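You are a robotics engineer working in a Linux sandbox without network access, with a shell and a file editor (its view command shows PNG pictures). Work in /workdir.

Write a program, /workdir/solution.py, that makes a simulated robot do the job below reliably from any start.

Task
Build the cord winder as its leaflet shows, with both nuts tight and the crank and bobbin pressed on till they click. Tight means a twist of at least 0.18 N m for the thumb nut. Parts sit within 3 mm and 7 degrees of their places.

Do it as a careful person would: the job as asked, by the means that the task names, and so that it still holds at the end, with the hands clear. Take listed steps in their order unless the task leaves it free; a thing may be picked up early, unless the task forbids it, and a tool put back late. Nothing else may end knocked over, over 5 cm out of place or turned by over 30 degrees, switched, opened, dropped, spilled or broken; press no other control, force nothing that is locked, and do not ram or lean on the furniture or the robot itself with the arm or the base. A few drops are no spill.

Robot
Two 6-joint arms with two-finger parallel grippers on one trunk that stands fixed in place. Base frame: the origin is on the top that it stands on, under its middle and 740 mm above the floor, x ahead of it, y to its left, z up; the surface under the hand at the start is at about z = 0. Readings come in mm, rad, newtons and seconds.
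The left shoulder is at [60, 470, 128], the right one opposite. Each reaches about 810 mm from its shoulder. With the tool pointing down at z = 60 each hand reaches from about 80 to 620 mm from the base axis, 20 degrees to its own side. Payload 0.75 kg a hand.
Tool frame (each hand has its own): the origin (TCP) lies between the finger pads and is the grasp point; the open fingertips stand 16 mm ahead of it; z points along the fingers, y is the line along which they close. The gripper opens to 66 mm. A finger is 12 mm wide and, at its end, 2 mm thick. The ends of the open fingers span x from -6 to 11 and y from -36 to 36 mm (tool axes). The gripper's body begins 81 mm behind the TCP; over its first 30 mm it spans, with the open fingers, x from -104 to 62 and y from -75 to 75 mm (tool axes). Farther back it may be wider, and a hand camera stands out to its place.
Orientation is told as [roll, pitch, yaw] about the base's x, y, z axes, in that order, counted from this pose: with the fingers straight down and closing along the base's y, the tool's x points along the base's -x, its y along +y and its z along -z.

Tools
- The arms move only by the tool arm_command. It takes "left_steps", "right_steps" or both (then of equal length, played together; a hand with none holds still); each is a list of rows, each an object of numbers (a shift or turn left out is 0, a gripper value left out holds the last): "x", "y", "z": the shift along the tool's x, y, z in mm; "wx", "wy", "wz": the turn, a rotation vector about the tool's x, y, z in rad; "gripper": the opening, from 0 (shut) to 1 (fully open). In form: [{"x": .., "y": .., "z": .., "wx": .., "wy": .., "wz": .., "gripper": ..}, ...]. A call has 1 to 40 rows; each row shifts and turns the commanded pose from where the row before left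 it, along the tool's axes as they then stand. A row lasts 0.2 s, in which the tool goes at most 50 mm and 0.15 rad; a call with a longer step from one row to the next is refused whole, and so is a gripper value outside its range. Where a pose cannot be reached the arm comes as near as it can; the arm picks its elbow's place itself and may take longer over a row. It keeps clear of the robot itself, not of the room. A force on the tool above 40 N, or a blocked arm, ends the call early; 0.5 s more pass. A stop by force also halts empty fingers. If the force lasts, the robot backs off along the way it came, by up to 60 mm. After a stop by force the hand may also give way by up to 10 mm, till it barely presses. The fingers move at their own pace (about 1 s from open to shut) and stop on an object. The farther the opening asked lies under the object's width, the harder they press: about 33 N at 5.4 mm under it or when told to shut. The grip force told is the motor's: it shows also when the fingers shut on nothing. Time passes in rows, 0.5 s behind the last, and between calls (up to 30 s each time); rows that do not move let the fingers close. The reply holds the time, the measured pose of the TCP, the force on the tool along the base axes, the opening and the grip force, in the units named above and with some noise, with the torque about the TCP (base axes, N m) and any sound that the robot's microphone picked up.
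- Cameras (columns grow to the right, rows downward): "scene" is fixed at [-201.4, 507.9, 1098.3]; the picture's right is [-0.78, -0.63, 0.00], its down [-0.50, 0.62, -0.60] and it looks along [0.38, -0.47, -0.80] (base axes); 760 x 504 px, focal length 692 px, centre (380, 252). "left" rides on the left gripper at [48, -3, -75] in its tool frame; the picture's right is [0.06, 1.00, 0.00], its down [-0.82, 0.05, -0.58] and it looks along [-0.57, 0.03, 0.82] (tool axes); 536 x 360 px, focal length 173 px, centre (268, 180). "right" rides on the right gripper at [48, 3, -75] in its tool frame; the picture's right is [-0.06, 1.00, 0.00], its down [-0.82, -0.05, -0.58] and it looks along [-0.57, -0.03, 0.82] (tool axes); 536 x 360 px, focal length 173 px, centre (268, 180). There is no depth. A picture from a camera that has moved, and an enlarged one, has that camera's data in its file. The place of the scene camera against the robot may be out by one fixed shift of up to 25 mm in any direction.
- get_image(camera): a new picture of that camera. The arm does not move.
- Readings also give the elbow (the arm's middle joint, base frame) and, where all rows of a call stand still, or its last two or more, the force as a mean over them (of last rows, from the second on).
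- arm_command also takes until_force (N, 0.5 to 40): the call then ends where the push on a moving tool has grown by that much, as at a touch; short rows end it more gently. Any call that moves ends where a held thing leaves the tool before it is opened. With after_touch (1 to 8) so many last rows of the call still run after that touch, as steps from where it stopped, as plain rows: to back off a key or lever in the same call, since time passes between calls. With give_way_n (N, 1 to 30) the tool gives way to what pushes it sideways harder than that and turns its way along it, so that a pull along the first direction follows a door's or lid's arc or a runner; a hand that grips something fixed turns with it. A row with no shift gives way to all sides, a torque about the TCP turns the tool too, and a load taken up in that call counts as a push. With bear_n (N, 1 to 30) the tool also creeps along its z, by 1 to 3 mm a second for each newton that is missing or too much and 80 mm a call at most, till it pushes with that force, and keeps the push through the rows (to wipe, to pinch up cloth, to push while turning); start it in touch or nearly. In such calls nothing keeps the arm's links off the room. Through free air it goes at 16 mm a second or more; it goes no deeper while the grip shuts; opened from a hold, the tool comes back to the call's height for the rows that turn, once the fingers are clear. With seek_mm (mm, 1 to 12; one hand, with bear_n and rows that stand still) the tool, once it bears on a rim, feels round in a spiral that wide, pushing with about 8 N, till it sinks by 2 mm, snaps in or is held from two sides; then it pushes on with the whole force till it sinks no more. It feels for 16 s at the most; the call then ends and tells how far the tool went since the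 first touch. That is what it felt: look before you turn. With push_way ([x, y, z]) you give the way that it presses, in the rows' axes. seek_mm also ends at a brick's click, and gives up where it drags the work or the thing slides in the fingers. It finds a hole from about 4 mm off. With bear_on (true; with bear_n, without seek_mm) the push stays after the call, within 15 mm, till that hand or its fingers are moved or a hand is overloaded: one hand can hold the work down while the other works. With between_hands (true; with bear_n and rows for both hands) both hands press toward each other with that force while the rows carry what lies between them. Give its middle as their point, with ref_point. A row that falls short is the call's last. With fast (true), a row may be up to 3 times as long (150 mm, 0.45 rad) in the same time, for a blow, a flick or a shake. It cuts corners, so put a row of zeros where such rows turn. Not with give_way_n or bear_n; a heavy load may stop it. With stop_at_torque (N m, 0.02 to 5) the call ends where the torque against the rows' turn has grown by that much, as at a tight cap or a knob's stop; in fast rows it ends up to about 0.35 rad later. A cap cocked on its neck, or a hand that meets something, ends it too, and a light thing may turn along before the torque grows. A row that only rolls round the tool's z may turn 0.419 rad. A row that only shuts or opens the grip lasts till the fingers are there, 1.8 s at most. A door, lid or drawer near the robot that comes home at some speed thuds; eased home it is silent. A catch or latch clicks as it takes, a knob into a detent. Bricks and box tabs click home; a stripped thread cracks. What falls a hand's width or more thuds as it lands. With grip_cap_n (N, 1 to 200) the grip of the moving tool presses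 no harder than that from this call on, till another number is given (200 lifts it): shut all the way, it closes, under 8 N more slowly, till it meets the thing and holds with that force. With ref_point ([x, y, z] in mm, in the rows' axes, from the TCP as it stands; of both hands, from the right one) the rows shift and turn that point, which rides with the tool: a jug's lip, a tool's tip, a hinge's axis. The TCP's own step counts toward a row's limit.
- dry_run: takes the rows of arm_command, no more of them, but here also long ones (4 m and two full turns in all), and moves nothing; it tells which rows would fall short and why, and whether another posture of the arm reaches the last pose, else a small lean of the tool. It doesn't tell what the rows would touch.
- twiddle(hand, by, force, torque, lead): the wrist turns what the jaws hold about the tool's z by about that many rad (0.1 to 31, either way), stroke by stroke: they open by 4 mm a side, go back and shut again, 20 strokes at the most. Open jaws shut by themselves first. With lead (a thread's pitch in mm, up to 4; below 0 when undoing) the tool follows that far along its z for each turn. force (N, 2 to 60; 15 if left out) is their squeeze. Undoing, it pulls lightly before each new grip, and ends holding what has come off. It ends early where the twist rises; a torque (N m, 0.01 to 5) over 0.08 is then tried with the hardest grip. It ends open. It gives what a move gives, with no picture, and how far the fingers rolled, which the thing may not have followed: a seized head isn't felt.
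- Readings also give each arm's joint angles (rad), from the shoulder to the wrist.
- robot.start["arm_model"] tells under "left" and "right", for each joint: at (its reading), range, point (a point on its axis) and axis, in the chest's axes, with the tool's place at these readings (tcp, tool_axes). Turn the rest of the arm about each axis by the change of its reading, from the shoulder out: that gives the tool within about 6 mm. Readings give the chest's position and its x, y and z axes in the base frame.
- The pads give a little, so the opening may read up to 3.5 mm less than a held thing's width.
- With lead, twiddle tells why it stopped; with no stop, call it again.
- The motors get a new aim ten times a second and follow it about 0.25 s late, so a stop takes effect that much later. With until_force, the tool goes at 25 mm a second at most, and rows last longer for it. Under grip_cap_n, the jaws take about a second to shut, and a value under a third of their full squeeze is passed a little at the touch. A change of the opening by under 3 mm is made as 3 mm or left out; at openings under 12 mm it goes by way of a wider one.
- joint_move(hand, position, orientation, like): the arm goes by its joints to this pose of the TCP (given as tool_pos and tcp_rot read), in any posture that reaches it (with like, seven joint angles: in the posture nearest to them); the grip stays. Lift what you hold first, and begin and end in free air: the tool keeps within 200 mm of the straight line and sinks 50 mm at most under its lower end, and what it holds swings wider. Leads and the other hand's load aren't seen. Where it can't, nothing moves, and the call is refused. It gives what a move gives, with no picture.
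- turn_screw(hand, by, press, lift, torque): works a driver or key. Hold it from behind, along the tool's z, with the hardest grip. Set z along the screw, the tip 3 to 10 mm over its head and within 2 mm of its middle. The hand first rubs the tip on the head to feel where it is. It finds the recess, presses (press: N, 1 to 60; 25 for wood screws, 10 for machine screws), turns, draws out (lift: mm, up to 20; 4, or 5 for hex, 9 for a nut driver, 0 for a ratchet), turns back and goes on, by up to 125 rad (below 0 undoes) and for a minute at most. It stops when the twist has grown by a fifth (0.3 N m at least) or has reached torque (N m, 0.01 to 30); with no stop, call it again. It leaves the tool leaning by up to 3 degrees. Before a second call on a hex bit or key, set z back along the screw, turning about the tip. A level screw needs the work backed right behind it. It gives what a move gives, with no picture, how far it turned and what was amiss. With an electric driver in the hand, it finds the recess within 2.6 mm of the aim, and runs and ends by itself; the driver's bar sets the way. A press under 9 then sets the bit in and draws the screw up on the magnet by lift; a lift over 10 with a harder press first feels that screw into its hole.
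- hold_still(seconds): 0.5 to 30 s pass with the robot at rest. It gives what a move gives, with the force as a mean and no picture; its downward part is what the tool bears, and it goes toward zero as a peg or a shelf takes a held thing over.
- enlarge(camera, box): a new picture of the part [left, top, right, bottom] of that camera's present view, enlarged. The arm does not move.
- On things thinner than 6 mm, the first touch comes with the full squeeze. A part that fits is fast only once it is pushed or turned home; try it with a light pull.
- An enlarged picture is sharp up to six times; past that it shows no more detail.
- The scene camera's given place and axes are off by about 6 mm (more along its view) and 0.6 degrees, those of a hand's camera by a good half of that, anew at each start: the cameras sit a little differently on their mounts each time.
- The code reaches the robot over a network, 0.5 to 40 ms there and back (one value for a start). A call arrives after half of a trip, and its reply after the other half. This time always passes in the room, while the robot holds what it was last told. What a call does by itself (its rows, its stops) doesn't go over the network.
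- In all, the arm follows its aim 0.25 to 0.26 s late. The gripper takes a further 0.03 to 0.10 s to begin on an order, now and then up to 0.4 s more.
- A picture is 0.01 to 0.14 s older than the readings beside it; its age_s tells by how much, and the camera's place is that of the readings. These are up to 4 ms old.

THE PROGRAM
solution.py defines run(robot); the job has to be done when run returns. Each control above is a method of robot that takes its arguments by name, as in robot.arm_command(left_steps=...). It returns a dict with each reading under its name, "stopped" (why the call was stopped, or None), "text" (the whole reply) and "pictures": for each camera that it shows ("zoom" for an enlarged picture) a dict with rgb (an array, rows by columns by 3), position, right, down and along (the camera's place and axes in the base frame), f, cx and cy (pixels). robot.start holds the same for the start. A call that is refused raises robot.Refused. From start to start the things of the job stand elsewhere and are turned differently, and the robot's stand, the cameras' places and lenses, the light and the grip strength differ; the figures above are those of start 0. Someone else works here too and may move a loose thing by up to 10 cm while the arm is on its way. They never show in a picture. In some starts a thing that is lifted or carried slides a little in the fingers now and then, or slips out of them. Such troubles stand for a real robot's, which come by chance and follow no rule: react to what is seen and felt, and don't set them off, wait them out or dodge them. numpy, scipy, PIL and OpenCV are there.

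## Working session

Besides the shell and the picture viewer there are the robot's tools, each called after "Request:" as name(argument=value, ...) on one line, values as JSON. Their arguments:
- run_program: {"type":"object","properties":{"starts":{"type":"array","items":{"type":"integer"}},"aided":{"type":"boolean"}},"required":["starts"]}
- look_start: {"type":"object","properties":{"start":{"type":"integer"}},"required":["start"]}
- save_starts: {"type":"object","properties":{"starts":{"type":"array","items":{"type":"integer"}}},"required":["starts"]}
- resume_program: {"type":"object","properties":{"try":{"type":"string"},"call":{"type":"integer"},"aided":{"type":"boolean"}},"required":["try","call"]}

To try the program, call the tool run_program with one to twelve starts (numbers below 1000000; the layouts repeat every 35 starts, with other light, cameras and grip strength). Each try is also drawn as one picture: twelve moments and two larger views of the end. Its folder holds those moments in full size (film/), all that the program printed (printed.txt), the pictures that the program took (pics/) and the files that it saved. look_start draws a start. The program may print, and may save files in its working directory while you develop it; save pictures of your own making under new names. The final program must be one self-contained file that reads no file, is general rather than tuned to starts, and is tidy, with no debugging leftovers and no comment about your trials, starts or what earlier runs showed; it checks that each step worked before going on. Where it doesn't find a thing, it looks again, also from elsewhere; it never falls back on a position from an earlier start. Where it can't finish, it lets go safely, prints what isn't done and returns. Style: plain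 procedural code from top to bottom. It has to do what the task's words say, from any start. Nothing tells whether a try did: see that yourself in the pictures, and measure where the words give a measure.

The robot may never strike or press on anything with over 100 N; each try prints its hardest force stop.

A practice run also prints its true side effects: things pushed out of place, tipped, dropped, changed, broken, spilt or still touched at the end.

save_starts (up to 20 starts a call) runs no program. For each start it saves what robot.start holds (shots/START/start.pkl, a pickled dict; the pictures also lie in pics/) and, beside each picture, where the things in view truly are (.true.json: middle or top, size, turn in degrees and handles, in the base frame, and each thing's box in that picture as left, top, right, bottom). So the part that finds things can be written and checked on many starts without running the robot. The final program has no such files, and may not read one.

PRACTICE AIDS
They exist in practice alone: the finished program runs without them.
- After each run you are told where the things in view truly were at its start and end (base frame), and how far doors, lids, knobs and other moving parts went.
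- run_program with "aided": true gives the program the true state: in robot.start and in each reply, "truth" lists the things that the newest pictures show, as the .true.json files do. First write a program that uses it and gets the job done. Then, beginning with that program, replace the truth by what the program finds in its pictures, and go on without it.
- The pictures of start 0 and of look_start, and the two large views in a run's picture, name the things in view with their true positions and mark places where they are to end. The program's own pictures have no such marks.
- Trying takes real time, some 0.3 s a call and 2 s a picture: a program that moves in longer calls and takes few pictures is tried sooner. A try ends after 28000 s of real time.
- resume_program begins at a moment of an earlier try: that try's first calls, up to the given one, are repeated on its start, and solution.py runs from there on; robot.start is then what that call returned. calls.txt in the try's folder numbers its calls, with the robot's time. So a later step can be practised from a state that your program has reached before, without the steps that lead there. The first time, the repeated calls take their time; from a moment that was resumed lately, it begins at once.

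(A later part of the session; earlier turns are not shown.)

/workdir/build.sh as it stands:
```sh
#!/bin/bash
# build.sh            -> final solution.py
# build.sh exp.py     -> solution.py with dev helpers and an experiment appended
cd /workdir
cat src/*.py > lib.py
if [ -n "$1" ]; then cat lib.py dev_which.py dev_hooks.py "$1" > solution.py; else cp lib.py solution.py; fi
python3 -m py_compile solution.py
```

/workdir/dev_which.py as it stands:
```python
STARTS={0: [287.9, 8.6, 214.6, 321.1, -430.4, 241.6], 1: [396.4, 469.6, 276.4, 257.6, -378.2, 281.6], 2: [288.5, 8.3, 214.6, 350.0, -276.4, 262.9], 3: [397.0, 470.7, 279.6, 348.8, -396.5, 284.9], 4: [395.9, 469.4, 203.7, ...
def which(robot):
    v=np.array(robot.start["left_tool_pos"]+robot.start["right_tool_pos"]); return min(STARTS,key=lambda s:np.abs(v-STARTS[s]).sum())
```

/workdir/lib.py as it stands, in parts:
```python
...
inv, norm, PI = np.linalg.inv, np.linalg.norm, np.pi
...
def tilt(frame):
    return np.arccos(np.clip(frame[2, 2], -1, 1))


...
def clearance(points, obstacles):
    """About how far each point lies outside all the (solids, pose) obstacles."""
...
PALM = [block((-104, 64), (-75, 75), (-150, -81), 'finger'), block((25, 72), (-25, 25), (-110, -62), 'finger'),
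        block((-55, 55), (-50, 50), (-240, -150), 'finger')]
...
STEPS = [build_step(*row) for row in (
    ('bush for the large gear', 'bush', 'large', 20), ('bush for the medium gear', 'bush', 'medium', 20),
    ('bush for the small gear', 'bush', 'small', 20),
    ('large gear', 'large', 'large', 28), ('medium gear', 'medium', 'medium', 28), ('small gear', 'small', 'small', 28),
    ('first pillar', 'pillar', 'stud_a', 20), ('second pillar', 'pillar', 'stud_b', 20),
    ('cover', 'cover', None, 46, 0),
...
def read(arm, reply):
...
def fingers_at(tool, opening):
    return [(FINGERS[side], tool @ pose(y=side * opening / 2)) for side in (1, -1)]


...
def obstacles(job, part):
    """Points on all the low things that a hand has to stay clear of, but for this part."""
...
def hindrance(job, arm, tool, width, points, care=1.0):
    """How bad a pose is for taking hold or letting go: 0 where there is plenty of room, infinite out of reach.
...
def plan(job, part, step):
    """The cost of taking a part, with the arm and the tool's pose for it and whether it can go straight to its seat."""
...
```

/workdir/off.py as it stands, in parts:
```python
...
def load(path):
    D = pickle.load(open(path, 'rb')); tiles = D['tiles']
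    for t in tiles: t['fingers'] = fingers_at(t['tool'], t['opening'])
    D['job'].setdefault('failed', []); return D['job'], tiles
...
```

Request:
run_program(starts=[1,2,4,7,12,16], aided=true)

```text
start 1: the program ran to its end; ended at 2541 s after 1762 calls; force stops 2, the hardest at 40 N; side effects: none; picture: runs/043_start1/film.png
truly, at the start (base frame, mm): winder base middle [278.0, -64.0, 33.0], turned -91.0 degrees; white bush middle [325.0, -339.0, 4.0], turned 144.0 degrees; white bush middle [146.0, -36.0, 4.0], turned -32.0 degrees; white bush middle [465.0, -349.0, 4.0], turned -167.0 degrees; large gear middle [93.0, 212.0, 27.0], turned 128.0 degrees; medium gear middle [241.0, 259.0, 9.0], turned -44.0 degrees; small gear middle [98.0, 82.0, 28.0], turned 174.0 degrees; black pillar middle [118.0, -212.0, 13.0], turned -91.0 degrees; black pillar middle [182.0, 13.0, 13.0], turned -135.0 degrees; gear cover middle [411.0, -46.0, 15.0], turned -98.0 degrees; cord spool middle [144.0, -132.0, 25.0], turned -59.0 degrees; cord guide middle [288.0, 122.0, 28.0], turned 149.0 degrees; thumb nut middle [214.0, -311.0, 7.0], turned -128.0 degrees; thumb nut middle [405.0, -194.0, 7.0], turned -55.0 degrees; crank middle [372.0, 197.0, 10.0], turned 121.0 degrees; empty bobbin middle [276.0, -258.0, 15.0], turned -8.0 degrees
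truly, at the end (base frame, mm): winder base middle [285.0, -63.0, 33.0], turned -88.0 degrees; large gear middle [283.0, 0.0, 55.0], turned -162.0 degrees; medium gear middle [285.0, -57.0, 37.0], turned -141.0 degrees; small gear middle [286.0, -94.0, 56.0], turned -51.0 degrees; black pillar middle [287.0, -135.0, 33.0], turned 178.0 degrees; black pillar middle [281.0, 55.0, 33.0], turned 133.0 degrees; gear cover middle [200.0, -36.0, 3.0], turned -88.0 degrees; cord spool middle [144.0, -132.0, 25.0], turned -59.0 degrees; cord guide middle [288.0, 122.0, 28.0], turned 149.0 degrees; thumb nut middle [214.0, -311.0, 7.0], turned -128.0 degrees; thumb nut middle [405.0, -194.0, 7.0], turned -55.0 degrees; crank middle [372.0, 197.0, 10.0], turned 121.0 degrees; empty bobbin middle [276.0, -258.0, 15.0], turned -8.0 degrees; cover rest middle [417.0, -46.0, 6.0], turned -93.0 degrees; teal peg bar middle [186.0, 374.0, 13.0], turned -89.0 degrees; pink peg bar middle [236.0, 378.0, 13.0], turned -87.0 degrees

start 2: the program crashed; ended at 2274 s after 1561 calls; force stops 0; side effects: cw cover is still touched; picture: runs/043_start2/film.png
truly, at the start (base frame, mm): winder base middle [284.0, -79.0, 33.0], turned 86.0 degrees; white bush middle [64.0, -330.0, 4.0], turned -68.0 degrees; white bush middle [69.0, -129.0, 4.0], turned 162.0 degrees; white bush middle [394.0, -274.0, 4.0], turned -113.0 degrees; large gear middle [255.0, 254.0, 27.0], turned -5.0 degrees; medium gear middle [323.0, 117.0, 9.0], turned -89.0 degrees; small gear middle [448.0, 153.0, 28.0], turned 24.0 degrees; black pillar middle [90.0, -292.0, 13.0], turned -150.0 degrees; black pillar middle [329.0, -438.0, 13.0], turned -58.0 degrees; gear cover middle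 [409.0, -79.0, 15.0], turned -87.0 degrees; cord spool middle [255.0, -264.0, 25.0], turned 95.0 degrees; cord guide middle [264.0, 166.0, 28.0], turned -69.0 degrees; thumb nut middle [178.0, -108.0, 7.0], turned -108.0 degrees; thumb nut middle [156.0, -334.0, 7.0], turned -126.0 degrees; crank middle [203.0, 134.0, 10.0], turned -20.0 degrees; empty bobbin middle [372.0, -364.0, 15.0], turned 176.0 degrees
truly, at the end (base frame, mm): winder base middle [280.0, -79.0, 33.0], turned 85.0 degrees; white bush middle [275.0, -142.0, 24.0], turned 77.0 degrees; large gear middle [275.0, -142.0, 55.0], turned -128.0 degrees; medium gear middle [280.0, -84.0, 37.0], turned 38.0 degrees; small gear middle [283.0, -48.0, 56.0], turned 81.0 degrees; black pillar middle [286.0, -7.0, 33.0], turned -83.0 degrees; gear cover middle [281.0, -95.0, 158.0], turned 85.0 degrees; cord spool middle [255.0, -264.0, 25.0], turned 95.0 degrees; cord guide middle [264.0, 166.0, 28.0], turned -69.0 degrees; thumb nut middle [168.0, -108.0, 7.0], turned -104.0 degrees; thumb nut middle [156.0, -334.0, 7.0], turned -126.0 degrees; crank middle [203.0, 134.0, 10.0], turned -20.0 degrees; empty bobbin middle [372.0, -364.0, 15.0], turned 176.0 degrees; cover rest middle [410.0, -82.0, 6.0], turned -87.0 degrees; pink peg bar middle [286.0, 374.0, 13.0], turned -92.0 degrees; pink peg bar middle [236.0, 378.0, 13.0], turned -87.0 degrees
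Traceback (most recent call last):
  File "solution.py", line 2202, in run
    free_hands(job, step)
    ~~~~~~~~~~^^^^^^^^^^^
  File "solution.py", line 1902, in free_hands
    set_down(job, arm, step)
    ~~~~~~~~^^^^^^^^^^^^^^^^
  File "solution.py", line 2023, in g
    try: r = f(*a, **k)
             ~^^^^^^^^^
  File "solution.py", line 1619, in set_down
    raise RuntimeError('there is no room to set the %s down' % step['name'])
RuntimeError: there is no room to set the cover down

start 4: the program ran to its end; ended at 1926 s after 1362 calls; force stops 1, the hardest at 40 N; side effects: none; picture: runs/043_start4/film.png
truly, at the start (base frame, mm): winder base middle [283.0, -52.0, 33.0], turned -93.0 degrees; white bush middle [257.0, -227.0, 4.0], turned -64.0 degrees; white bush middle [303.0, -284.0, 4.0], turned 52.0 degrees; white bush middle [174.0, -231.0, 4.0], turned 2.0 degrees; large gear middle [136.0, 140.0, 27.0], turned 147.0 degrees; medium gear middle [159.0, 15.0, 9.0], turned -102.0 degrees; small gear middle [303.0, 171.0, 28.0], turned 155.0 degrees; black pillar middle [236.0, -357.0, 13.0], turned -103.0 degrees; black pillar middle [210.0, -257.0, 13.0], turned -42.0 degrees; gear cover middle [445.0, -98.0, 15.0], turned -86.0 degrees; cord spool middle [469.0, -328.0, 25.0], turned -1.0 degrees; cord guide middle [444.0, 59.0, 28.0], turned -93.0 degrees; thumb nut middle [172.0, -190.0, 7.0], turned -114.0 degrees; thumb nut middle [403.0, -268.0, 7.0], turned -4.0 degrees; crank middle [375.0, 184.0, 10.0], turned 82.0 degrees; empty bobbin middle [66.0, -306.0, 15.0], turned -34.0 degrees
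truly, at the end (base frame, mm): winder base middle [280.0, -51.0, 33.0], turned -92.0 degrees; large gear middle [282.0, 12.0, 55.0], turned 93.0 degrees; medium gear middle [280.0, -45.0, 37.0], turned -47.0 degrees; small gear middle [279.0, -82.0, 56.0], turned -117.0 degrees; black pillar middle [284.0, 67.0, 33.0], turned -127.0 degrees; black pillar middle [277.0, -123.0, 33.0], turned -133.0 degrees; gear cover middle [365.0, -45.0, 3.0], turned -92.0 degrees; cord spool middle [469.0, -328.0, 25.0], turned -1.0 degrees; thumb nut middle [172.0, -190.0, 7.0], turned -114.0 degrees; thumb nut middle [403.0, -268.0, 7.0], turned -4.0 degrees; crank middle [375.0, 184.0, 10.0], turned 82.0 degrees; empty bobbin middle [66.0, -306.0, 15.0], turned -34.0 degrees; cover rest middle [445.0, -101.0, 6.0], turned -86.0 degrees; winder leaflet middle [594.0, -33.0, 133.0], turned -91.0 degrees; art brush middle [613.0, -491.0, 125.0], turned 25.0 degrees; art brush middle [623.0, -499.0, 126.0], turned 28.0 degrees

start 7: the program ran to its end; ended at 1800 s after 1318 calls; force stops 0; side effects: none; picture: runs/043_start7/film.png
truly, at the start (base frame, mm): winder base middle [267.0, -66.0, 33.0], turned -96.0 degrees; white bush middle [117.0, -179.0, 4.0], turned -39.0 degrees; white bush middle [402.0, -285.0, 4.0], turned -39.0 degrees; white bush middle [324.0, -267.0, 4.0], turned 168.0 degrees; large gear middle [134.0, 187.0, 27.0], turned -52.0 degrees; medium gear middle [412.0, 56.0, 9.0], turned 28.0 degrees; small gear middle [352.0, 177.0, 28.0], turned 123.0 degrees; black pillar middle [152.0, -95.0, 13.0], turned -83.0 degrees; black pillar middle [316.0, -379.0, 13.0], turned 120.0 degrees; gear cover middle [405.0, -113.0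, 15.0], turned -86.0 degrees; cord spool middle [113.0, -304.0, 25.0], turned 17.0 degrees; cord guide middle [409.0, 167.0, 28.0], turned 88.0 degrees; thumb nut middle [178.0, -256.0, 7.0], turned 173.0 degrees; thumb nut middle [224.0, -448.0, 7.0], turned 9.0 degrees; crank middle [290.0, 263.0, 10.0], turned 44.0 degrees; empty bobbin middle [368.0, -348.0, 15.0], turned 92.0 degrees
truly, at the end (base frame, mm): winder base middle [268.0, -65.0, 33.0], turned -96.0 degrees; large gear middle [274.0, -2.0, 55.0], turned -52.0 degrees; medium gear middle [268.0, -60.0, 37.0], turned -70.0 degrees; small gear middle [265.0, -96.0, 56.0], turned 122.0 degrees; black pillar middle [280.0, 52.0, 33.0], turned -112.0 degrees; black pillar middle [260.0, -137.0, 33.0], turned 39.0 degrees; gear cover middle [358.0, -51.0, 3.0], turned -96.0 degrees; cord spool middle [113.0, -304.0, 25.0], turned 17.0 degrees; cord guide middle [409.0, 167.0, 28.0], turned 88.0 degrees; thumb nut middle [178.0, -256.0, 7.0], turned 173.0 degrees; thumb nut middle [224.0, -448.0, 7.0], turned 9.0 degrees; crank middle [290.0, 263.0, 10.0], turned 44.0 degrees; empty bobbin middle [368.0, -348.0, 15.0], turned 92.0 degrees; cover rest middle [415.0, -118.0, 6.0], turned -93.0 degrees; winder leaflet middle [568.0, -118.0, 133.0], turned -87.0 degrees; pink peg bar middle [286.0, 374.0, 13.0], turned -92.0 degrees

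start 12: the program ran to its end; ended at 2373 s after 1628 calls; force stops 0; side effects: none; picture: runs/043_start12/film.png
truly, at the start (base frame, mm): winder base middle [271.0, -130.0, 33.0], turned -90.0 degrees; white bush middle [367.0, -357.0, 4.0], turned 168.0 degrees; white bush middle [184.0, -151.0, 4.0], turned -90.0 degrees; white bush middle [375.0, -45.0, 4.0], turned -95.0 degrees; large gear middle [135.0, 130.0, 27.0], turned -174.0 degrees; medium gear middle [335.0, 90.0, 9.0], turned -145.0 degrees; small gear middle [459.0, 159.0, 28.0], turned -23.0 degrees; black pillar middle [120.0, -175.0, 13.0], turned 150.0 degrees; black pillar middle [165.0, -39.0, 13.0], turned 80.0 degrees; gear cover middle [439.0, -84.0, 15.0], turned -93.0 degrees; cord spool middle [256.0, -410.0, 25.0], turned 154.0 degrees; cord guide middle [310.0, 216.0, 28.0], turned -94.0 degrees; thumb nut middle [268.0, -515.0, 7.0], turned -115.0 degrees; thumb nut middle [226.0, -325.0, 7.0], turned -53.0 degrees; crank middle [101.0, 6.0, 10.0], turned -12.0 degrees; empty bobbin middle [133.0, -319.0, 15.0], turned 138.0 degrees
truly, at the end (base frame, mm): winder base middle [267.0, -129.0, 33.0], turned -88.0 degrees; large gear middle [265.0, -66.0, 55.0], turned 126.0 degrees; medium gear middle [267.0, -124.0, 37.0], turned -69.0 degrees; small gear middle [268.0, -160.0, 56.0], turned 27.0 degrees; black pillar middle [269.0, -201.0, 33.0], turned 63.0 degrees; black pillar middle [264.0, -11.0, 33.0], turned 158.0 degrees; gear cover middle [357.0, -99.0, 3.0], turned -92.0 degrees; cord spool middle [256.0, -410.0, 25.0], turned 154.0 degrees; cord guide middle [310.0, 216.0, 28.0], turned -94.0 degrees; thumb nut middle [268.0, -515.0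, 7.0], turned -115.0 degrees; thumb nut middle [226.0, -325.0, 7.0], turned -53.0 degrees; crank middle [101.0, 6.0, 10.0], turned -12.0 degrees; empty bobbin middle [133.0, -319.0, 15.0], turned 138.0 degrees; cover rest middle [439.0, -87.0, 6.0], turned -93.0 degrees; pink peg bar middle [286.0, 324.0, 13.0], turned -92.0 degrees; pink peg bar middle [236.0, 328.0, 13.0], turned -87.0 degrees

start 16: the program ran to its end; ended at 2408 s after 1515 calls; force stops 3, the hardest at 46 N; side effects: none; picture: runs/043_start16/film.png
truly, at the start (base frame, mm): winder base middle [292.0, -123.0, 33.0], turned -93.0 degrees; white bush middle [196.0, 74.0, 4.0], turned 152.0 degrees; white bush middle [367.0, -415.0, 4.0], turned -109.0 degrees; white bush middle [84.0, -228.0, 4.0], turned 16.0 degrees; large gear middle [221.0, 164.0, 27.0], turned -97.0 degrees; medium gear middle [417.0, 253.0, 9.0], turned 77.0 degrees; small gear middle [133.0, 165.0, 28.0], turned -122.0 degrees; black pillar middle [427.0, -393.0, 13.0], turned 26.0 degrees; black pillar middle [138.0, -25.0, 13.0], turned -172.0 degrees; gear cover middle [411.0, -75.0, 15.0], turned -90.0 degrees; cord spool middle [246.0, -313.0, 25.0], turned 157.0 degrees; cord guide middle [347.0, 212.0, 28.0], turned 166.0 degrees; thumb nut middle [373.0, -332.0, 7.0], turned 158.0 degrees; thumb nut middle [174.0, -387.0, 7.0], turned 84.0 degrees; crank middle [372.0, 83.0, 10.0], turned -38.0 degrees; empty bobbin middle [115.0, -152.0, 15.0], turned 15.0 degrees
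truly, at the end (base frame, mm): winder base middle [292.0, -124.0, 33.0], turned -93.0 degrees; large gear middle [295.0, -61.0, 55.0], turned -18.0 degrees; medium gear middle [291.0, -118.0, 37.0], turned 138.0 degrees; small gear middle [290.0, -154.0, 56.0], turned -94.0 degrees; black pillar middle [287.0, -195.0, 33.0], turned -57.0 degrees; black pillar middle [298.0, -5.0, 33.0], turned 98.0 degrees; gear cover middle [341.0, -135.0, 36.0], turned -114.0 degrees; cord spool middle [246.0, -313.0, 25.0], turned 157.0 degrees; cord guide middle [347.0, 212.0, 28.0], turned 166.0 degrees; thumb nut middle [174.0, -387.0, 7.0], turned 84.0 degrees; crank middle [372.0, 83.0, 10.0], turned -38.0 degrees; empty bobbin middle [115.0, -152.0, 15.0], turned 15.0 degrees; cover rest middle [426.0, -77.0, 6.0], turned -100.0 degrees; pink peg bar middle [286.0, 374.0, 13.0], turned -92.0 degrees; pink peg bar middle [236.0, 378.0, 13.0], turned -87.0 degrees; yellow peg bar middle [336.0, 378.0, 13.0], turned 91.0 degrees
```

```bash
cd /workdir; for s in 1 2 4 7 12 16; do echo "== $s"; sed -n '/DONE second pillar/,$p' runs/043_start$s/log.txt | grep -E 'DROP|TRUE|GOT|LOST|!!|choose|SEATED|find None' | sed 's/the commanded pose.*//; s/base \[.*SEEN/SEEN/' | cut -c1-170 | awk '{ $1=$1; print }' | head -42; done
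```

```text
== 1
530/756 choose cover [416.0 -47.4 14.7] score 1.59 right lean 11 direct 0s
552/784 GOT mishaps 0
554/790 DROP [-12.3 -69.4 105.0 0.0 0.0 -7.5]
627/861 TRUE ([200.0, -47.0, 13.0], -91.0, 33, [0.0, 27.0], 'base', [278.0, -64.0, 33.0], -91.0) SEEN [('[205.0 -48.6 13.4]', '[-15.7 -76.5 10.9 33.3 -0.5 0.2]', '0.69
627/861 choose cover [205.0 -48.6 13.4] score 1.59 right lean 33 direct 0s
648/925 GOT mishaps 0
650/931 DROP [-16.8 57.2 105.0 0.0 0.0 -9.1]
723/1000 TRUE ([336.0, -48.0, 23.0], -100.0, 0, [20.0, 26.0], 'base', [278.0, -64.0, 33.0], -91.0) SEEN [('[340.5 -49.9 23.2]', '[-15.9 57.9 20.2 -0.5 -0.1 -9.3]', '0.
723/1000 choose cover [340.5 -49.9 23.2] score 1.68 right lean -0 direct 0s
745/1063 GOT mishaps 0
747/1067 DROP [-35.9 46.4 105.0 0.0 0.0 -9.4]
820/1133 TRUE ([367.0, -34.0, 3.0], -94.0, 0, [0.0, 6.0], 'base', [278.0, -64.0, 33.0], -91.0) SEEN [('[372.0 -35.1 3.4]', '[-30.8 89.1 0.4 0.3 -0.0 -3.4]', '0.68')]
820/1133 choose cover [372.0 -35.1 3.4] score 1.58 right lean -0 direct 0s
834/1188 !! poise something is in the way of the right hand
902/1253 TRUE ([367.0, -34.0, 3.0], -94.0, 0, [0.0, 6.0], 'base', [279.0, -63.0, 33.0], -91.0) SEEN [('[371.7 -35.6 3.9]', '[-30.0 88.7 0.9 0.5 -0.4 -3.5]', '0.69')]
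902/1253 choose cover [371.7 -35.6 3.9] score 1.59 left lean 20 direct 0s
964/1359 SEATED [0.5 -0.3 0.4 -0.0 -0.1 -0.0]
968/1366 GOT mishaps 1
970/1370 DROP [-11.5 20.4 105.0 0.0 0.0 13.5]
1044/1444 TRUE ([325.0, -43.0, 23.0], -104.0, 0, [20.0, 26.0], 'base', [271.0, -64.0, 33.0], -88.0) SEEN [('[329.2 -44.9 23.4]', '[-18.5 54.6 20.4 0.3 -0.4 -15.9]', '0
1044/1444 choose cover [329.2 -44.9 23.4] score 1.67 right lean -0 direct 0s
1065/1504 GOT mishaps 0
1067/1509 DROP [-3.9 -16.1 105.0 0.0 0.0 10.5]
1140/1578 TRUE ([236.0, -59.0, 36.0], -80.0, 42, [20.0, 51.0], 'base', [271.0, -64.0, 33.0], -88.0) SEEN [('[240.7 -59.8 35.3]', '[-7.1 -32.8 33.1 41.7 2.7 8.1]', '0.6
1140/1578 choose cover [240.7 -59.8 35.3] score 1.56 right lean 43 direct 0s
1155/1649 !! grip the fingers do not get down round the cover
1229/1720 TRUE ([220.0, -63.0, 23.0], -73.0, 0, [20.0, 26.0], 'base', [271.0, -64.0, 33.0], -88.0) SEEN [('[224.9 -64.0 23.4]', '[-3.0 -50.6 20.4 -0.5 -0.4 15.2]', '0.
1229/1720 choose cover [224.9 -64.0 23.4] score 1.67 left lean -0 direct 1s
1289/1815 !! lower the cover catches on its way down
1375/1913 TRUE ([138.0, 185.0, 3.0], 180.0, 0, [0.0, 6.0], 'base', [271.0, -64.0, 33.0], -88.0) SEEN [('[144.2 184.7 4.1]', '[-254.7 -122.0 1.1 0.4 -0.1 -92.7]', '0.76
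1375/1913 choose cover [144.2 184.7 4.1] score 1.66 left lean 11 direct 0s
1397/1972 GOT mishaps 2
1399/1980 DROP [-20.2 -23.9 105.0 0.0 0.0 -17.1]
1473/2053 TRUE ([190.0, -38.0, 13.0], -88.0, 30, [0.0, 25.0], 'base', [271.0, -64.0, 33.0], -88.0) SEEN [('[194.8 -39.1 12.8]', '[-29.3 -78.3 10.2 30.3 -0.2 -0.0]', '0
1473/2053 choose cover [194.8 -39.1 12.8] score 1.59 right lean 30 direct 0s
1490/2117 !! grip the fingers have missed the cover
1564/2190 TRUE ([200.0, -36.0, 3.0], -88.0, 0, [0.0, 6.0], 'base', [285.0, -63.0, 33.0], -88.0) SEEN [('[199.3 -36.2 1.5]', '[-30.9 -87.6 -1.3 18.6 -4.0 3.5]', '0.47')
1564/2190 choose cover [199.3 -36.2 1.5] score 1.37 right lean 24 direct 0s
1570/2234 find None
1570/2234 choose cover [204.9 -37.0 3.4] score 1.65 right lean -0 direct 0s
1583/2253 !! drive the right arm was stopped in row 5 (right hand): the force on the tool passed its limit at 40 N (the readings are from after the stop);
1651/2322 TRUE ([200.0, -36.0, 3.0], -88.0, 0, [0.0, 6.0], 'base', [285.0, -63.0, 33.0], -88.0) SEEN [('[204.8 -37.5 1.5]', '[-29.4 -83.1 -1.5 -0.0 -0.4 -0.1]', '0.70'
== 2
536/751 choose cover [412.0 -79.3 14.8] score 1.62 right lean -0 direct 0s
557/777 GOT mishaps 0
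560/791 DROP [-16.0 -68.9 105.0 0.0 0.0 -10.5]
634/873 TRUE ([354.0, -102.0, 21.0], 80.0, 11, [12.0, 30.0], 'base', [283.0, -80.0, 33.0], 86.0) SEEN [('[357.3 -101.9 20.3]', '[-17.7 -72.1 17.3 10.3 0.0 -6.3]', '0.6
634/873 choose cover [357.3 -101.9 20.3] score 1.56 right lean 15 direct 0s
657/938 GOT mishaps 0
659/943 DROP [-13.9 63.3 105.0 0.0 0.0 1.4]
733/1027 TRUE ([208.0, -92.0, 15.0], 86.0, 37, [0.0, 29.0], 'base', [283.0, -80.0, 33.0], 86.0) SEEN []
783/1107 TRUE ([208.0, -92.0, 15.0], 86.0, 37, [0.0, 29.0], 'base', [283.0, -80.0, 33.0], 86.0) SEEN [('[210.9 -92.3 13.3]', '[-17.2 72.5 10.9 -37.3 -0.4 -0.1]', '0.73
783/1107 choose cover [210.9 -92.3 13.3] score 1.63 right lean 39 direct 44s
841/1223 SEATED [0.2 0.5 0.2 -0.1 -0.2 0.1]
845/1230 GOT mishaps 0
847/1235 DROP [-26.6 69.7 105.0 0.0 0.0 6.9]
915/1309 TRUE ([206.0, -108.0, 14.0], 86.0, 36, [0.0, 28.0], 'base', [283.0, -80.0, 33.0], 86.0) SEEN [('[208.9 -108.2 14.1]', '[-33.3 73.0 11.6 -36.1 -0.3 -0.1]', '0.
915/1309 choose cover [208.9 -108.2 14.1] score 1.61 right lean 36 direct 0s
970/1407 SEATED [0.5 -0.4 1.0 -0.1 -0.4 0.1]
974/1414 GOT mishaps 0
976/1418 DROP [-6.9 -69.7 105.0 0.0 0.0 -15.5]
1050/1495 TRUE ([358.0, -95.0, 21.0], 79.0, 10, [12.0, 29.0], 'base', [283.0, -80.0, 33.0], 86.0) SEEN [('[361.3 -95.7 20.0]', '[-11.3 -75.4 17.1 9.4 -0.0 -6.7]', '0.6
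1050/1495 choose cover [361.3 -95.7 20.0] score 1.55 right lean 9 direct 0s
1073/1559 GOT mishaps 0
1075/1564 DROP [-44.0 -33.3 105.0 0.0 0.0 15.9]
1149/1648 TRUE ([358.0, -123.0, 18.0], 102.0, 18, [0.0, 36.0], 'base', [283.0, -80.0, 33.0], 86.0) SEEN [('[360.7 -123.2 18.5]', '[-38.9 -76.3 15.6 18.5 -2.5 16.2]', '
1149/1648 choose cover [360.7 -123.2 18.5] score 1.54 right lean 23 direct 0s
1171/1715 GOT mishaps 0
1173/1721 DROP [-10.5 35.5 105.0 0.0 0.0 16.4]
1246/1795 TRUE ([202.0, -94.0, 14.0], 89.0, 29, [0.0, 28.0], 'base', [283.0, -80.0, 33.0], 86.0) SEEN [('[205.2 -95.1 13.0]', '[-20.4 78.2 10.4 -28.5 0.1 2.6]', '0.70'
1246/1795 choose cover [205.2 -95.1 13.0] score 1.60 right lean 30 direct 1s
1304/1916 SEATED [0.9 0.2 0.0 0.1 -0.2 0.0]
1308/1923 GOT mishaps 0
1310/1927 DROP [-14.0 -71.2 105.0 0.0 0.0 16.2]
1378/2003 TRUE ([373.0, -102.0, 11.0], 91.0, 20, [0.0, 22.0], 'base', [283.0, -80.0, 33.0], 86.0) SEEN [('[376.6 -102.1 10.9]', '[-15.9 -92.5 8.0 -17.1 -1.9 5.0]', '0.
1378/2003 choose cover [376.6 -102.1 10.9] score 1.61 right lean 34 direct 0s
1393/2058 !! grip the fingers do not get down round the cover
1468/2138 TRUE ([374.0, -102.0, 11.0], 92.0, 21, [0.0, 22.0], 'base', [283.0, -80.0, 33.0], 86.0) SEEN [('[376.8 -102.2 11.5]', '[-16.1 -93.4 8.6 -18.2 -1.8 5.6]', '0.
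1468/2138 choose cover [376.8 -102.2 11.5] score 1.62 right lean 28 direct 0s
1540/2249 !! poise something is in the way of the right hand
1547/2257 !! set_down there is no room to set the cover down
1554/2266 !! set_down there is no room to set the cover down
1554/2266 LOST mishaps 4
1561/2274 !! set_down there is no room to set the cover down
== 4
516/752 choose cover [449.3 -95.2 15.1] score 1.66 right lean -0 direct 0s
538/783 GOT mishaps 0
540/790 DROP [-43.6 23.2 105.0 0.0 0.0 6.3]
613/859 TRUE ([377.0, -9.0, 3.0], -94.0, 180, [0.0, 6.0], 'base', [283.0, -52.0, 33.0], -93.0) SEEN [('[379.9 -6.8 3.1]', '[-48.2 91.5 0.1 -0.1 -0.1 -0.8]', '0.75')]
613/859 choose cover [379.9 -6.8 3.1] score 1.65 right lean -0 direct 0s
627/911 !! poise something is in the way of the right hand
701/984 TRUE ([377.0, -9.0, 3.0], -94.0, 180, [0.0, 6.0], 'base', [283.0, -52.0, 33.0], -93.0) SEEN [('[379.5 -6.8 3.4]', '[-48.0 90.8 0.4 0.3 -0.5 -0.7]', '0.78')]
701/984 choose cover [379.5 -6.8 3.4] score 1.68 left lean 11 direct 0s
859/1192 SEATED [0.3 0.5 1.8 0.0 -0.2 0.1]
863/1198 GOT mishaps 1
865/1202 DROP [-1.9 9.3 105.0 0.0 0.0 -2.7]
939/1277 TRUE ([374.0, -46.0, 3.0], -89.0, 0, [0.0, 6.0], 'base', [279.0, -52.0, 33.0], -92.0) SEEN [('[377.3 -42.8 3.2]', '[-10.0 94.2 0.3 0.1 -0.2 3.2]', '0.66')]
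939/1277 choose cover [377.3 -42.8 3.2] score 1.56 right lean -0 direct 0s
1003/1389 SEATED [-0.4 0.0 0.3 -0.1 0.3 -0.0]
1007/1396 GOT mishaps 0
1009/1400 DROP [-6.6 13.8 105.0 0.0 0.0 -4.6]
1076/1462 TRUE ([365.0, -45.0, 3.0], -92.0, 180, [0.0, 6.0], 'base', [279.0, -51.0, 33.0], -92.0) SEEN [('[368.2 -43.2 3.5]', '[-9.2 85.3 0.5 0.4 0.1 -0.1]', '0.73')]
1076/1462 choose cover [368.2 -43.2 3.5] score 1.63 right lean -0 direct 0s
1090/1518 !! poise something is in the way of the right hand
1164/1591 TRUE ([365.0, -45.0, 3.0], -92.0, 180, [0.0, 6.0], 'base', [279.0, -51.0, 33.0], -92.0) SEEN [('[368.5 -43.1 3.3]', '[-8.8 85.4 0.3 0.5 -0.1 -0.1]', '0.60')]
1164/1591 choose cover [368.5 -43.1 3.3] score 1.50 right lean -0 direct 0s
1178/1648 !! poise something is in the way of the right hand
1252/1725 TRUE ([365.0, -45.0, 3.0], -92.0, 180, [0.0, 6.0], 'base', [279.0, -51.0, 33.0], -92.0) SEEN [('[368.2 -43.4 4.5]', '[-8.7 85.0 1.5 -0.0 -1.0 -0.1]', '0.78')
1252/1725 choose cover [368.2 -43.4 4.5] score 1.68 right lean -0 direct 0s
1266/1786 !! drive the right arm was stopped in row 11 (right hand): the force on the tool passed its limit at 40 N (the readings are from after the stop);
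1340/1859 TRUE ([365.0, -45.0, 3.0], -92.0, 180, [0.0, 6.0], 'base', [280.0, -51.0, 33.0], -92.0) SEEN [('[368.5 -43.0 3.1]', '[-8.9 85.4 0.1 1.4 0.0 -0.1]', '0.62')]
1340/1859 choose cover [368.5 -43.0 3.1] score 1.52 left lean 11 direct 0s
1353/1914 !! poise something is in the way of the left hand
1353/1914 LOST mishaps 4
== 7
515/718 choose cover [408.6 -108.7 14.4] score 1.62 right lean -0 direct 0s
537/749 GOT mishaps 0
539/755 DROP [-18.4 -31.4 105.0 0.0 0.0 6.3]
612/821 TRUE ([216.0, -44.0, 23.0], -82.0, 0, [20.0, 26.0], 'base', [267.0, -66.0, 33.0], -96.0) SEEN [('[219.1 -42.2 23.2]', '[-16.6 -53.3 20.2 -0.5 -0.4 14.2]', '0.7
612/821 choose cover [219.1 -42.2 23.2] score 1.66 left lean -0 direct 0s
668/906 SEATED [0.2 0.2 0.4 0.2 -0.0 -0.0]
672/913 GOT mishaps 0
674/918 DROP [-40.0 54.0 105.0 0.0 0.0 5.0]
748/992 TRUE ([347.0, -32.0, 14.0], -96.0, 34, [0.0, 28.0], 'base', [267.0, -66.0, 33.0], -96.0) SEEN [('[350.2 -29.2 13.9]', '[-35.6 77.6 11.5 -34.8 -0.2 -0.1]', '0.6
748/992 choose cover [350.2 -29.2 13.9] score 1.55 right lean 35 direct 0s
808/1094 !! lower the cover catches on its way down
902/1188 TRUE ([106.0, 150.0, 3.0], -61.0, 0, [0.0, 6.0], 'base', [267.0, -66.0, 33.0], -96.0) SEEN [('[106.3 150.3 7.5]', '[-198.5 -182.3 4.5 0.3 0.9 35.0]', '0.71')]
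902/1188 choose cover [106.3 150.3 7.5] score 1.61 right lean 20 direct 0s
958/1282 SEATED [-0.6 0.4 0.3 0.0 0.4 0.1]
962/1289 GOT mishaps 1
964/1293 DROP [-20.6 72.4 105.0 0.0 0.0 17.1]
1031/1354 TRUE ([358.0, -51.0, 3.0], -96.0, 0, [0.0, 6.0], 'base', [267.0, -66.0, 33.0], -96.0) SEEN [('[360.3 -47.3 3.9]', '[-23.6 87.8 0.9 0.2 -0.3 -0.0]', '0.75')]
1031/1354 choose cover [360.3 -47.3 3.9] score 1.65 right lean -0 direct 0s
1045/1409 !! poise something is in the way of the right hand
1119/1478 TRUE ([358.0, -51.0, 3.0], -96.0, 0, [0.0, 6.0], 'base', [267.0, -65.0, 33.0], -96.0) SEEN [('[360.3 -46.8 3.5]', '[-24.1 87.7 0.5 0.5 -0.2 0.2]', '0.67')]
1119/1478 choose cover [360.3 -46.8 3.5] score 1.57 right lean -0 direct 0s
1133/1534 !! poise something is in the way of the right hand
1207/1610 TRUE ([358.0, -51.0, 3.0], -96.0, 0, [0.0, 6.0], 'base', [268.0, -65.0, 33.0], -96.0) SEEN [('[361.1 -47.4 4.6]', '[-23.5 88.3 1.6 -0.2 -0.7 0.0]', '0.77')]
1207/1610 choose cover [361.1 -47.4 4.6] score 1.67 left lean -0 direct 0s
1220/1658 !! poise something is in the way of the left hand
1295/1732 TRUE ([358.0, -51.0, 3.0], -96.0, 0, [0.0, 6.0], 'base', [268.0, -65.0, 33.0], -96.0) SEEN [('[360.9 -47.2 3.3]', '[-23.5 88.1 0.4 0.3 -0.1 -0.0]', '0.71')]
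1295/1732 choose cover [360.9 -47.2 3.3] score 1.61 right lean 11 direct 1s
1309/1789 !! poise something is in the way of the right hand
1309/1789 LOST mishaps 4
== 12
590/835 choose cover [441.0 -83.7 14.2] score 1.64 right lean 11 direct 0s
610/860 GOT mishaps 0
612/866 DROP [0.8 -31.6 105.0 0.0 0.0 1.8]
679/932 TRUE ([222.0, -126.0, 23.0], -77.0, 0, [20.0, 26.0], 'base', [271.0, -130.0, 33.0], -90.0) SEEN [('[223.1 -125.5 22.4]', '[-4.1 -52.7 21.3 -67.9 -11.0 11.4]',
679/932 choose cover [223.1 -125.5 22.4] score 1.44 right lean 69 direct 0s
685/976 find None
685/976 choose cover [222.7 -125.2 21.1] score 1.65 left lean 11 direct 0s
741/1040 SEATED [0.9 -0.2 0.9 0.1 -0.4 -0.3]
745/1047 GOT mishaps 0
747/1051 DROP [-11.9 -3.3 105.0 0.0 0.0 4.4]
815/1119 TRUE ([176.0, -114.0, 16.0], -69.0, 167, [0.0, 31.0], 'base', [271.0, -130.0, 33.0], -90.0) SEEN [('[178.0 -114.4 15.3]', '[-16.4 -94.3 12.4 13.1 -2.3 21.0]',
815/1119 choose cover [178.0 -114.4 15.3] score 1.56 right lean 14 direct 0s
838/1183 GOT mishaps 0
840/1189 DROP [-30.4 -10.0 105.0 0.0 0.0 -16.4]
901/1249 TRUE ([257.0, -105.0, 56.0], -108.0, 162, [29.0, 83.0], 'base', [271.0, -130.0, 33.0], -90.0) SEEN [('[259.6 -104.3 56.1]', '[-26.3 -12.3 53.2 16.2 7.6 -19.4]
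901/1249 choose cover [259.6 -104.3 56.1] score 1.61 right lean 18 direct 0s
922/1320 GOT mishaps 0
924/1326 DROP [-44.0 -0.4 105.0 0.0 0.0 -13.8]
991/1387 TRUE ([172.0, -92.0, 3.0], -87.0, 180, [0.0, 6.0], 'base', [271.0, -130.0, 33.0], -90.0) SEEN [('[174.4 -92.3 3.2]', '[-38.3 -98.3 0.2 5.5 -1.2 3.5]', '0.59')
991/1387 choose cover [174.4 -92.3 3.2] score 1.49 right lean 6 direct 0s
1016/1453 GOT mishaps 0
1018/1458 DROP [-4.8 3.7 105.0 0.0 0.0 -3.7]
1085/1521 TRUE ([360.0, -126.0, 15.0], -100.0, 17, [0.0, 29.0], 'base', [271.0, -130.0, 33.0], -90.0) SEEN [('[362.7 -125.4 14.5]', '[-4.3 88.5 11.7 -17.4 -1.6 -10.7]'
1085/1521 choose cover [362.7 -125.4 14.5] score 1.53 right lean 19 direct 0s
1107/1580 GOT mishaps 0
1109/1586 DROP [-32.2 33.9 105.0 0.0 0.0 -11.5]
1176/1652 TRUE ([324.0, -106.0, 23.0], -103.0, 0, [20.0, 26.0], 'base', [271.0, -130.0, 33.0], -90.0) SEEN [('[326.1 -105.6 23.2]', '[-24.2 52.9 20.2 -0.5 -0.3 -13.2]'
1176/1652 choose cover [326.1 -105.6 23.2] score 1.66 left lean 11 direct 0s
1197/1707 !! sight_load the cover does not sit in the fingers as it should
1274/1798 TRUE ([181.0, 132.0, 3.0], -178.0, 0, [0.0, 6.0], 'base', [267.0, -129.0, 33.0], -88.0) SEEN [('[182.0 131.9 4.2]', '[-263.9 -79.1 1.2 0.3 0.1 -90.0]', '0.76
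1274/1798 choose cover [182.0 131.9 4.2] score 1.66 left lean 29 direct 0s
1295/1865 GOT mishaps 1
1297/1872 DROP [-28.8 46.9 105.0 0.0 0.0 -3.8]
1365/1940 TRUE ([356.0, -99.0, 3.0], -92.0, 0, [0.0, 6.0], 'base', [267.0, -129.0, 33.0], -88.0) SEEN [('[357.6 -98.4 3.8]', '[-28.5 89.4 0.8 -0.1 -0.4 -3.4]', '0.69')
1365/1940 choose cover [357.6 -98.4 3.8] score 1.59 right lean -0 direct 0s
1379/1996 !! poise something is in the way of the right hand
1447/2063 TRUE ([356.0, -99.0, 3.0], -92.0, 0, [0.0, 6.0], 'base', [267.0, -129.0, 33.0], -88.0) SEEN [('[357.7 -98.6 3.1]', '[-28.1 89.1 0.1 -0.3 -0.3 -3.0]', '0.76')
1447/2063 choose cover [357.7 -98.6 3.1] score 1.66 right lean -0 direct 0s
1461/2122 !! poise something is in the way of the right hand
1529/2190 TRUE ([356.0, -99.0, 3.0], -91.0, 0, [0.0, 6.0], 'base', [268.0, -129.0, 33.0], -88.0) SEEN [('[358.0 -98.2 3.4]', '[-28.4 89.1 0.4 -0.1 -0.2 -3.1]', '0.69')
1529/2190 choose cover [358.0 -98.2 3.4] score 1.59 left lean 29 direct 0s
1542/2239 !! poise something is in the way of the left hand
== 16
513/734 choose cover [408.9 -76.7 14.3] score 1.61 right lean -0 direct 0s
534/758 GOT mishaps 0
536/764 DROP [-33.8 -44.7 105.0 0.0 0.0 7.6]
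609/832 TRUE ([237.0, -87.0, 23.0], -78.0, 0, [20.0, 26.0], 'base', [291.0, -124.0, 33.0], -93.0) SEEN [('[234.7 -86.4 23.4]', '[-33.3 -56.9 20.4 -0.0 -0.0 15.3]', '0.
609/832 choose cover [234.7 -86.4 23.4] score 1.68 right lean -0 direct 0s
664/922 SEATED [-0.4 0.0 -0.1 0.0 0.2 -0.1]
668/929 GOT mishaps 0
670/933 DROP [-45.4 23.8 105.0 0.0 0.0 -2.5]
743/1007 TRUE ([376.0, -78.0, 15.0], -98.0, 24, [0.0, 29.0], 'base', [291.0, -124.0, 33.0], -93.0) SEEN [('[373.8 -79.3 14.5]', '[-50.4 80.3 11.7 -24.1 -1.2 -5.3]', '0
743/1007 choose cover [373.8 -79.3 14.5] score 1.52 right lean 32 direct 0s
802/1105 SEATED [-0.6 0.5 0.4 0.3 0.2 -0.1]
806/1112 GOT mishaps 0
808/1116 DROP [0.5 9.2 105.0 0.0 0.0 -3.8]
881/1181 TRUE ([321.0, -129.0, 53.0], -100.0, 128, [35.0, 72.0], 'base', [291.0, -124.0, 33.0], -93.0) SEEN [('[322.3 -129.1 43.7]', '[3.1 33.0 40.9 -16.1 0.7 -6.3]',
881/1181 choose cover [322.3 -129.1 43.7] score 1.42 right lean 20 direct 0s
892/1241 find None
936/1303 TRUE ([321.0, -129.0, 53.0], -100.0, 128, [35.0, 72.0], 'base', [291.0, -124.0, 33.0], -93.0) SEEN [('[318.1 -132.9 31.1]', '[7.5 31.9 29.0 -4.9 -67.4 160.8]'
936/1303 choose cover [318.1 -132.9 31.1] score 1.37 right lean 46 direct 47s
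947/1360 find None
996/1420 TRUE ([321.0, -129.0, 53.0], -100.0, 128, [35.0, 72.0], 'base', [291.0, -124.0, 33.0], -93.0) SEEN [('[318.4 -129.4 52.8]', '[4.0 32.2 51.0 52.0 -2.9 -6.0]',
996/1420 choose cover [318.4 -129.4 52.8] score 1.62 right lean 52 direct 51s
1010/1488 !! drive the right arm was stopped in row 5 (right hand): the force on the tool passed its limit at 40 N (the readings are from after the stop);
1084/1561 TRUE ([322.0, -129.0, 53.0], -100.0, 127, [35.0, 71.0], 'base', [291.0, -124.0, 33.0], -93.0) SEEN [('[315.4 -101.7 17.5]', '[-23.1 27.3 15.5 -10.1 -70.6 161
1084/1561 choose cover [315.4 -101.7 17.5] score 1.43 right lean 48 direct 1s
1095/1624 find None
1144/1684 TRUE ([322.0, -129.0, 53.0], -100.0, 127, [35.0, 71.0], 'base', [291.0, -124.0, 33.0], -93.0) SEEN [('[323.3 -129.4 43.3]', '[3.5 34.1 40.5 -16.6 1.1 -6.9]',
1144/1684 choose cover [323.3 -129.4 43.3] score 1.41 right lean 17 direct 86s
1155/1746 find None
1199/1812 TRUE ([322.0, -129.0, 53.0], -100.0, 127, [35.0, 71.0], 'base', [291.0, -124.0, 33.0], -93.0) SEEN [('[319.1 -132.5 30.5]', '[7.3 33.1 28.4 -5.3 -68.6 159.6]
1199/1812 choose cover [319.1 -132.5 30.5] score 1.38 right lean 47 direct 47s
1210/1869 find None
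1259/1930 TRUE ([324.0, -129.0, 52.0], -102.0, 128, [34.0, 70.0], 'base', [291.0, -124.0, 33.0], -93.0) SEEN [('[323.2 -129.1 46.6]', '[3.6 37.1 44.7 49.9 -2.0 -8.8]',
1259/1930 choose cover [323.2 -129.1 46.6] score 1.52 right lean 51 direct 48s
1272/1992 !! drive the right arm was stopped in row 5 (right hand): the force on the tool passed its limit at 46 N (the readings are from after the stop);
1346/2065 TRUE ([324.0, -129.0, 52.0], -102.0, 127, [34.0, 70.0], 'base', [291.0, -124.0, 33.0], -93.0) SEEN [('[318.9 -101.8 16.5]', '[-23.2 30.7 14.4 -11.9 -67.8 160
1346/2065 choose cover [318.9 -101.8 16.5] score 1.38 right lean 46 direct 0s
1352/2108 find None
1352/2108 choose cover [322.8 -129.1 52.0] score 1.60 right lean 53 direct 0s
1365/2153 !! drive the right arm was stopped in row 5 (right hand): the force on the tool passed its limit at 45 N (the readings are from after the stop);
1440/2227 TRUE ([326.0, -130.0, 52.0], -103.0, 127, [33.0, 70.0], 'base', [292.0, -124.0, 33.0], -93.0) SEEN [('[328.3 -133.8 31.3]', '[8.2 42.0 29.0 -6.3 -59.5 159.7]
1440/2227 choose cover [328.3 -133.8 31.3] score 1.39 right lean 42 direct 0s
1451/2284 find None
```

```bash
cd /workdir && ./build.sh && cat > t46.py <<'E'
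from off import *
import glob,re
for d in sorted(glob.glob('runs/043_start*')):
    log=open(d+'/log.txt').read().split('\n')
    for p in sorted(glob.glob(d+'/cov_*.pkl'),key=lambda p:int(p.split('_')[-1][:-4])):
        n=p.split('_')[-1][:-4]
        job=pickle.load(open(p,'rb'))['job']; job['failed']=[]
        i=next(k for k,l in enumerate(log) if l.startswith(n+'/') and 'TRUE' in l)
        out=next((l for l in log[i:] if re.search('GOT|!!|find None|SEATED',l)),'')
        cs=[q for q in job['loose'] if q['kind']=='cover']
        if not cs or 'find None' in out: continue
        part=cs[0]; c,way=plan(job,part,STEPS[8])
        if way is None: print(d[-2:],n,'no plan'); continue
        arm,tool,direct=way; pts=obstacles(job,part)
        f=clearance(pts,fingers_at(tool,55)).min(); pa=clearance(pts,[(PALM,tool)]).min()
        print(d[-2:],n,'y %.0f roll %.0f'%((inv(job['board'])@part['pose'])[1,3],57.3*tilt(part['pose'])),'cost %.0f hind %.1f fing %.1f palm %.0f x %.0f'%(c,hindrance(job,arm,tool,40,pts),f,pa,(inv(tool)@part['pose'])[0,3]),' '.join(out.split()[1:5]))
E
python3 t46.py
```

```text
t1 627 y -76 roll 33 cost 1 hind 1.0 fing 8.5 palm 12 x 2 GOT mishaps 0
t1 723 y 58 roll 0 cost 6 hind 5.8 fing 0.6 palm 21 x 2 GOT mishaps 0
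t1 820 y 89 roll 0 cost 12 hind 11.7 fing -2.8 palm 15 x 2 !! poise something is
t1 902 y 89 roll 1 cost 12 hind 7.6 fing -0.6 palm 24 x -33 SEATED [0.5 -0.3 0.4
t1 1044 y 55 roll 0 cost 7 hind 6.7 fing -0.1 palm 16 x 2 GOT mishaps 0
t1 1140 y -33 roll 42 cost 7 hind 6.2 fing 0.5 palm 15 x 1 !! grip the fingers
t1 1229 y -51 roll 1 cost 8 hind 2.3 fing 3.7 palm 35 x -78 !! lower the cover
t1 1375 y -122 roll 0 cost 1 hind 0.0 fing 35.6 palm 51 x 4 GOT mishaps 2
t1 1473 y -78 roll 30 cost 2 hind 1.3 fing 6.3 palm 13 x -18 !! grip the fingers
t1 1651 y -83 roll 0 cost 8 hind 8.1 fing -0.9 palm 15 x 2 !! poise something is
12 815 y -94 roll 13 cost 4 hind 3.0 fing 4.7 palm 30 x 1 GOT mishaps 0
12 901 y -12 roll 18 cost 1 hind 0.2 fing 7.6 palm 44 x 2 GOT mishaps 0
12 991 y -98 roll 6 cost 3 hind 2.8 fing 3.2 palm 28 x 2 GOT mishaps 0
12 1085 y 89 roll 17 cost 7 hind 5.7 fing 0.9 palm 35 x 1 GOT mishaps 0
12 1176 y 53 roll 1 cost 9 hind 2.0 fing 4.9 palm 45 x -75 !! sight_load the cover
12 1274 y -79 roll 0 cost 3 hind 0.0 fing 34.4 palm 29 x 6 GOT mishaps 1
12 1365 y 89 roll 0 cost 9 hind 9.2 fing -1.5 palm 15 x 2 !! poise something is
12 1447 y 89 roll 0 cost 10 hind 9.7 fing -1.8 palm 15 x 2 !! poise something is
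12 1529 y 89 roll 0 cost 10 hind 9.9 fing -1.9 palm 15 x 2 !! poise something is
12 1605 y 89 roll 0 cost 10 hind 9.8 fing -1.9 palm 15 x 2 !! poise something is
16 609 y -57 roll 0 cost 6 hind 1.4 fing 4.8 palm 35 x -58 SEATED [-0.4 0.0 -0.1
16 743 y 80 roll 24 cost 18 hind 10.4 fing 6.3 palm 20 x -75 SEATED [-0.6 0.5 0.4
16 996 y 32 roll 52 cost 8 hind 4.0 fing 3.4 palm 33 x -58 !! drive the right
16 1259 y 37 roll 50 cost 16 hind 10.4 fing -0.5 palm 19 x -56 !! drive the right
16 1494 y 37 roll 52 cost 11 hind 6.1 fing 2.5 palm 23 x -56 !! grip the cover
t2 634 y -72 roll 10 cost 2 hind 1.0 fing 12.0 palm 45 x -1 GOT mishaps 0
t2 783 y 72 roll 37 cost 4 hind 2.6 fing 9.5 palm 38 x -19 SEATED [0.2 0.5 0.2
t2 915 y 73 roll 36 cost 4 hind 1.2 fing 10.0 palm 34 x -38 SEATED [0.5 -0.4 1.0
t2 1050 y -75 roll 9 cost 3 hind 3.3 fing 11.2 palm 51 x 2 GOT mishaps 0
t2 1149 y -76 roll 19 cost 10 hind 8.1 fing 4.9 palm 24 x 0 GOT mishaps 0
t2 1246 y 78 roll 28 cost 5 hind 3.7 fing 6.2 palm 44 x -19 SEATED [0.9 0.2 0.0
t2 1378 y -93 roll 17 cost 30 hind 21.3 fing -5.6 palm 12 x -64 !! grip the fingers
t2 1468 y -93 roll 18 cost 30 hind 20.7 fing -5.1 palm 11 x -64 !! poise something is
t4 613 y 91 roll 0 cost 9 hind 8.0 fing -0.4 palm 15 x -18 !! poise something is
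t4 701 y 91 roll 1 cost 9 hind 8.0 fing -0.4 palm 15 x -18 SEATED [0.3 0.5 1.8
t4 939 y 94 roll 0 cost 11 hind 7.2 fing -0.3 palm 17 x -58 SEATED [-0.4 0.0 0.3
t4 1076 y 85 roll 0 cost 10 hind 10.2 fing -1.2 palm 15 x 2 !! poise something is
t4 1164 y 85 roll 1 cost 9 hind 8.9 fing -1.4 palm 15 x 2 !! poise something is
t4 1252 y 85 roll 1 cost 11 hind 11.2 fing -1.1 palm 15 x 2 !! drive the right
t4 1340 y 85 roll 1 cost 9 hind 8.9 fing -1.3 palm 15 x 2 !! poise something is
t7 612 y -53 roll 1 cost 7 hind 1.4 fing 4.8 palm 35 x -78 SEATED [0.2 0.2 0.4
t7 748 y 78 roll 35 cost 17 hind 11.5 fing 5.2 palm 33 x -78 !! lower the cover
t7 902 y -182 roll 1 cost 16 hind 8.3 fing 22.5 palm 23 x -71 SEATED [-0.6 0.4 0.3
t7 1031 y 88 roll 0 cost 12 hind 11.7 fing -2.9 palm 15 x 2 !! poise something is
t7 1119 y 88 roll 1 cost 12 hind 11.9 fing -3.0 palm 15 x 2 !! poise something is
t7 1207 y 88 roll 1 cost 11 hind 10.7 fing -2.4 palm 15 x 2 !! poise something is
t7 1295 y 88 roll 0 cost 11 hind 11.2 fing -2.6 palm 15 x 2 !! poise something is
```

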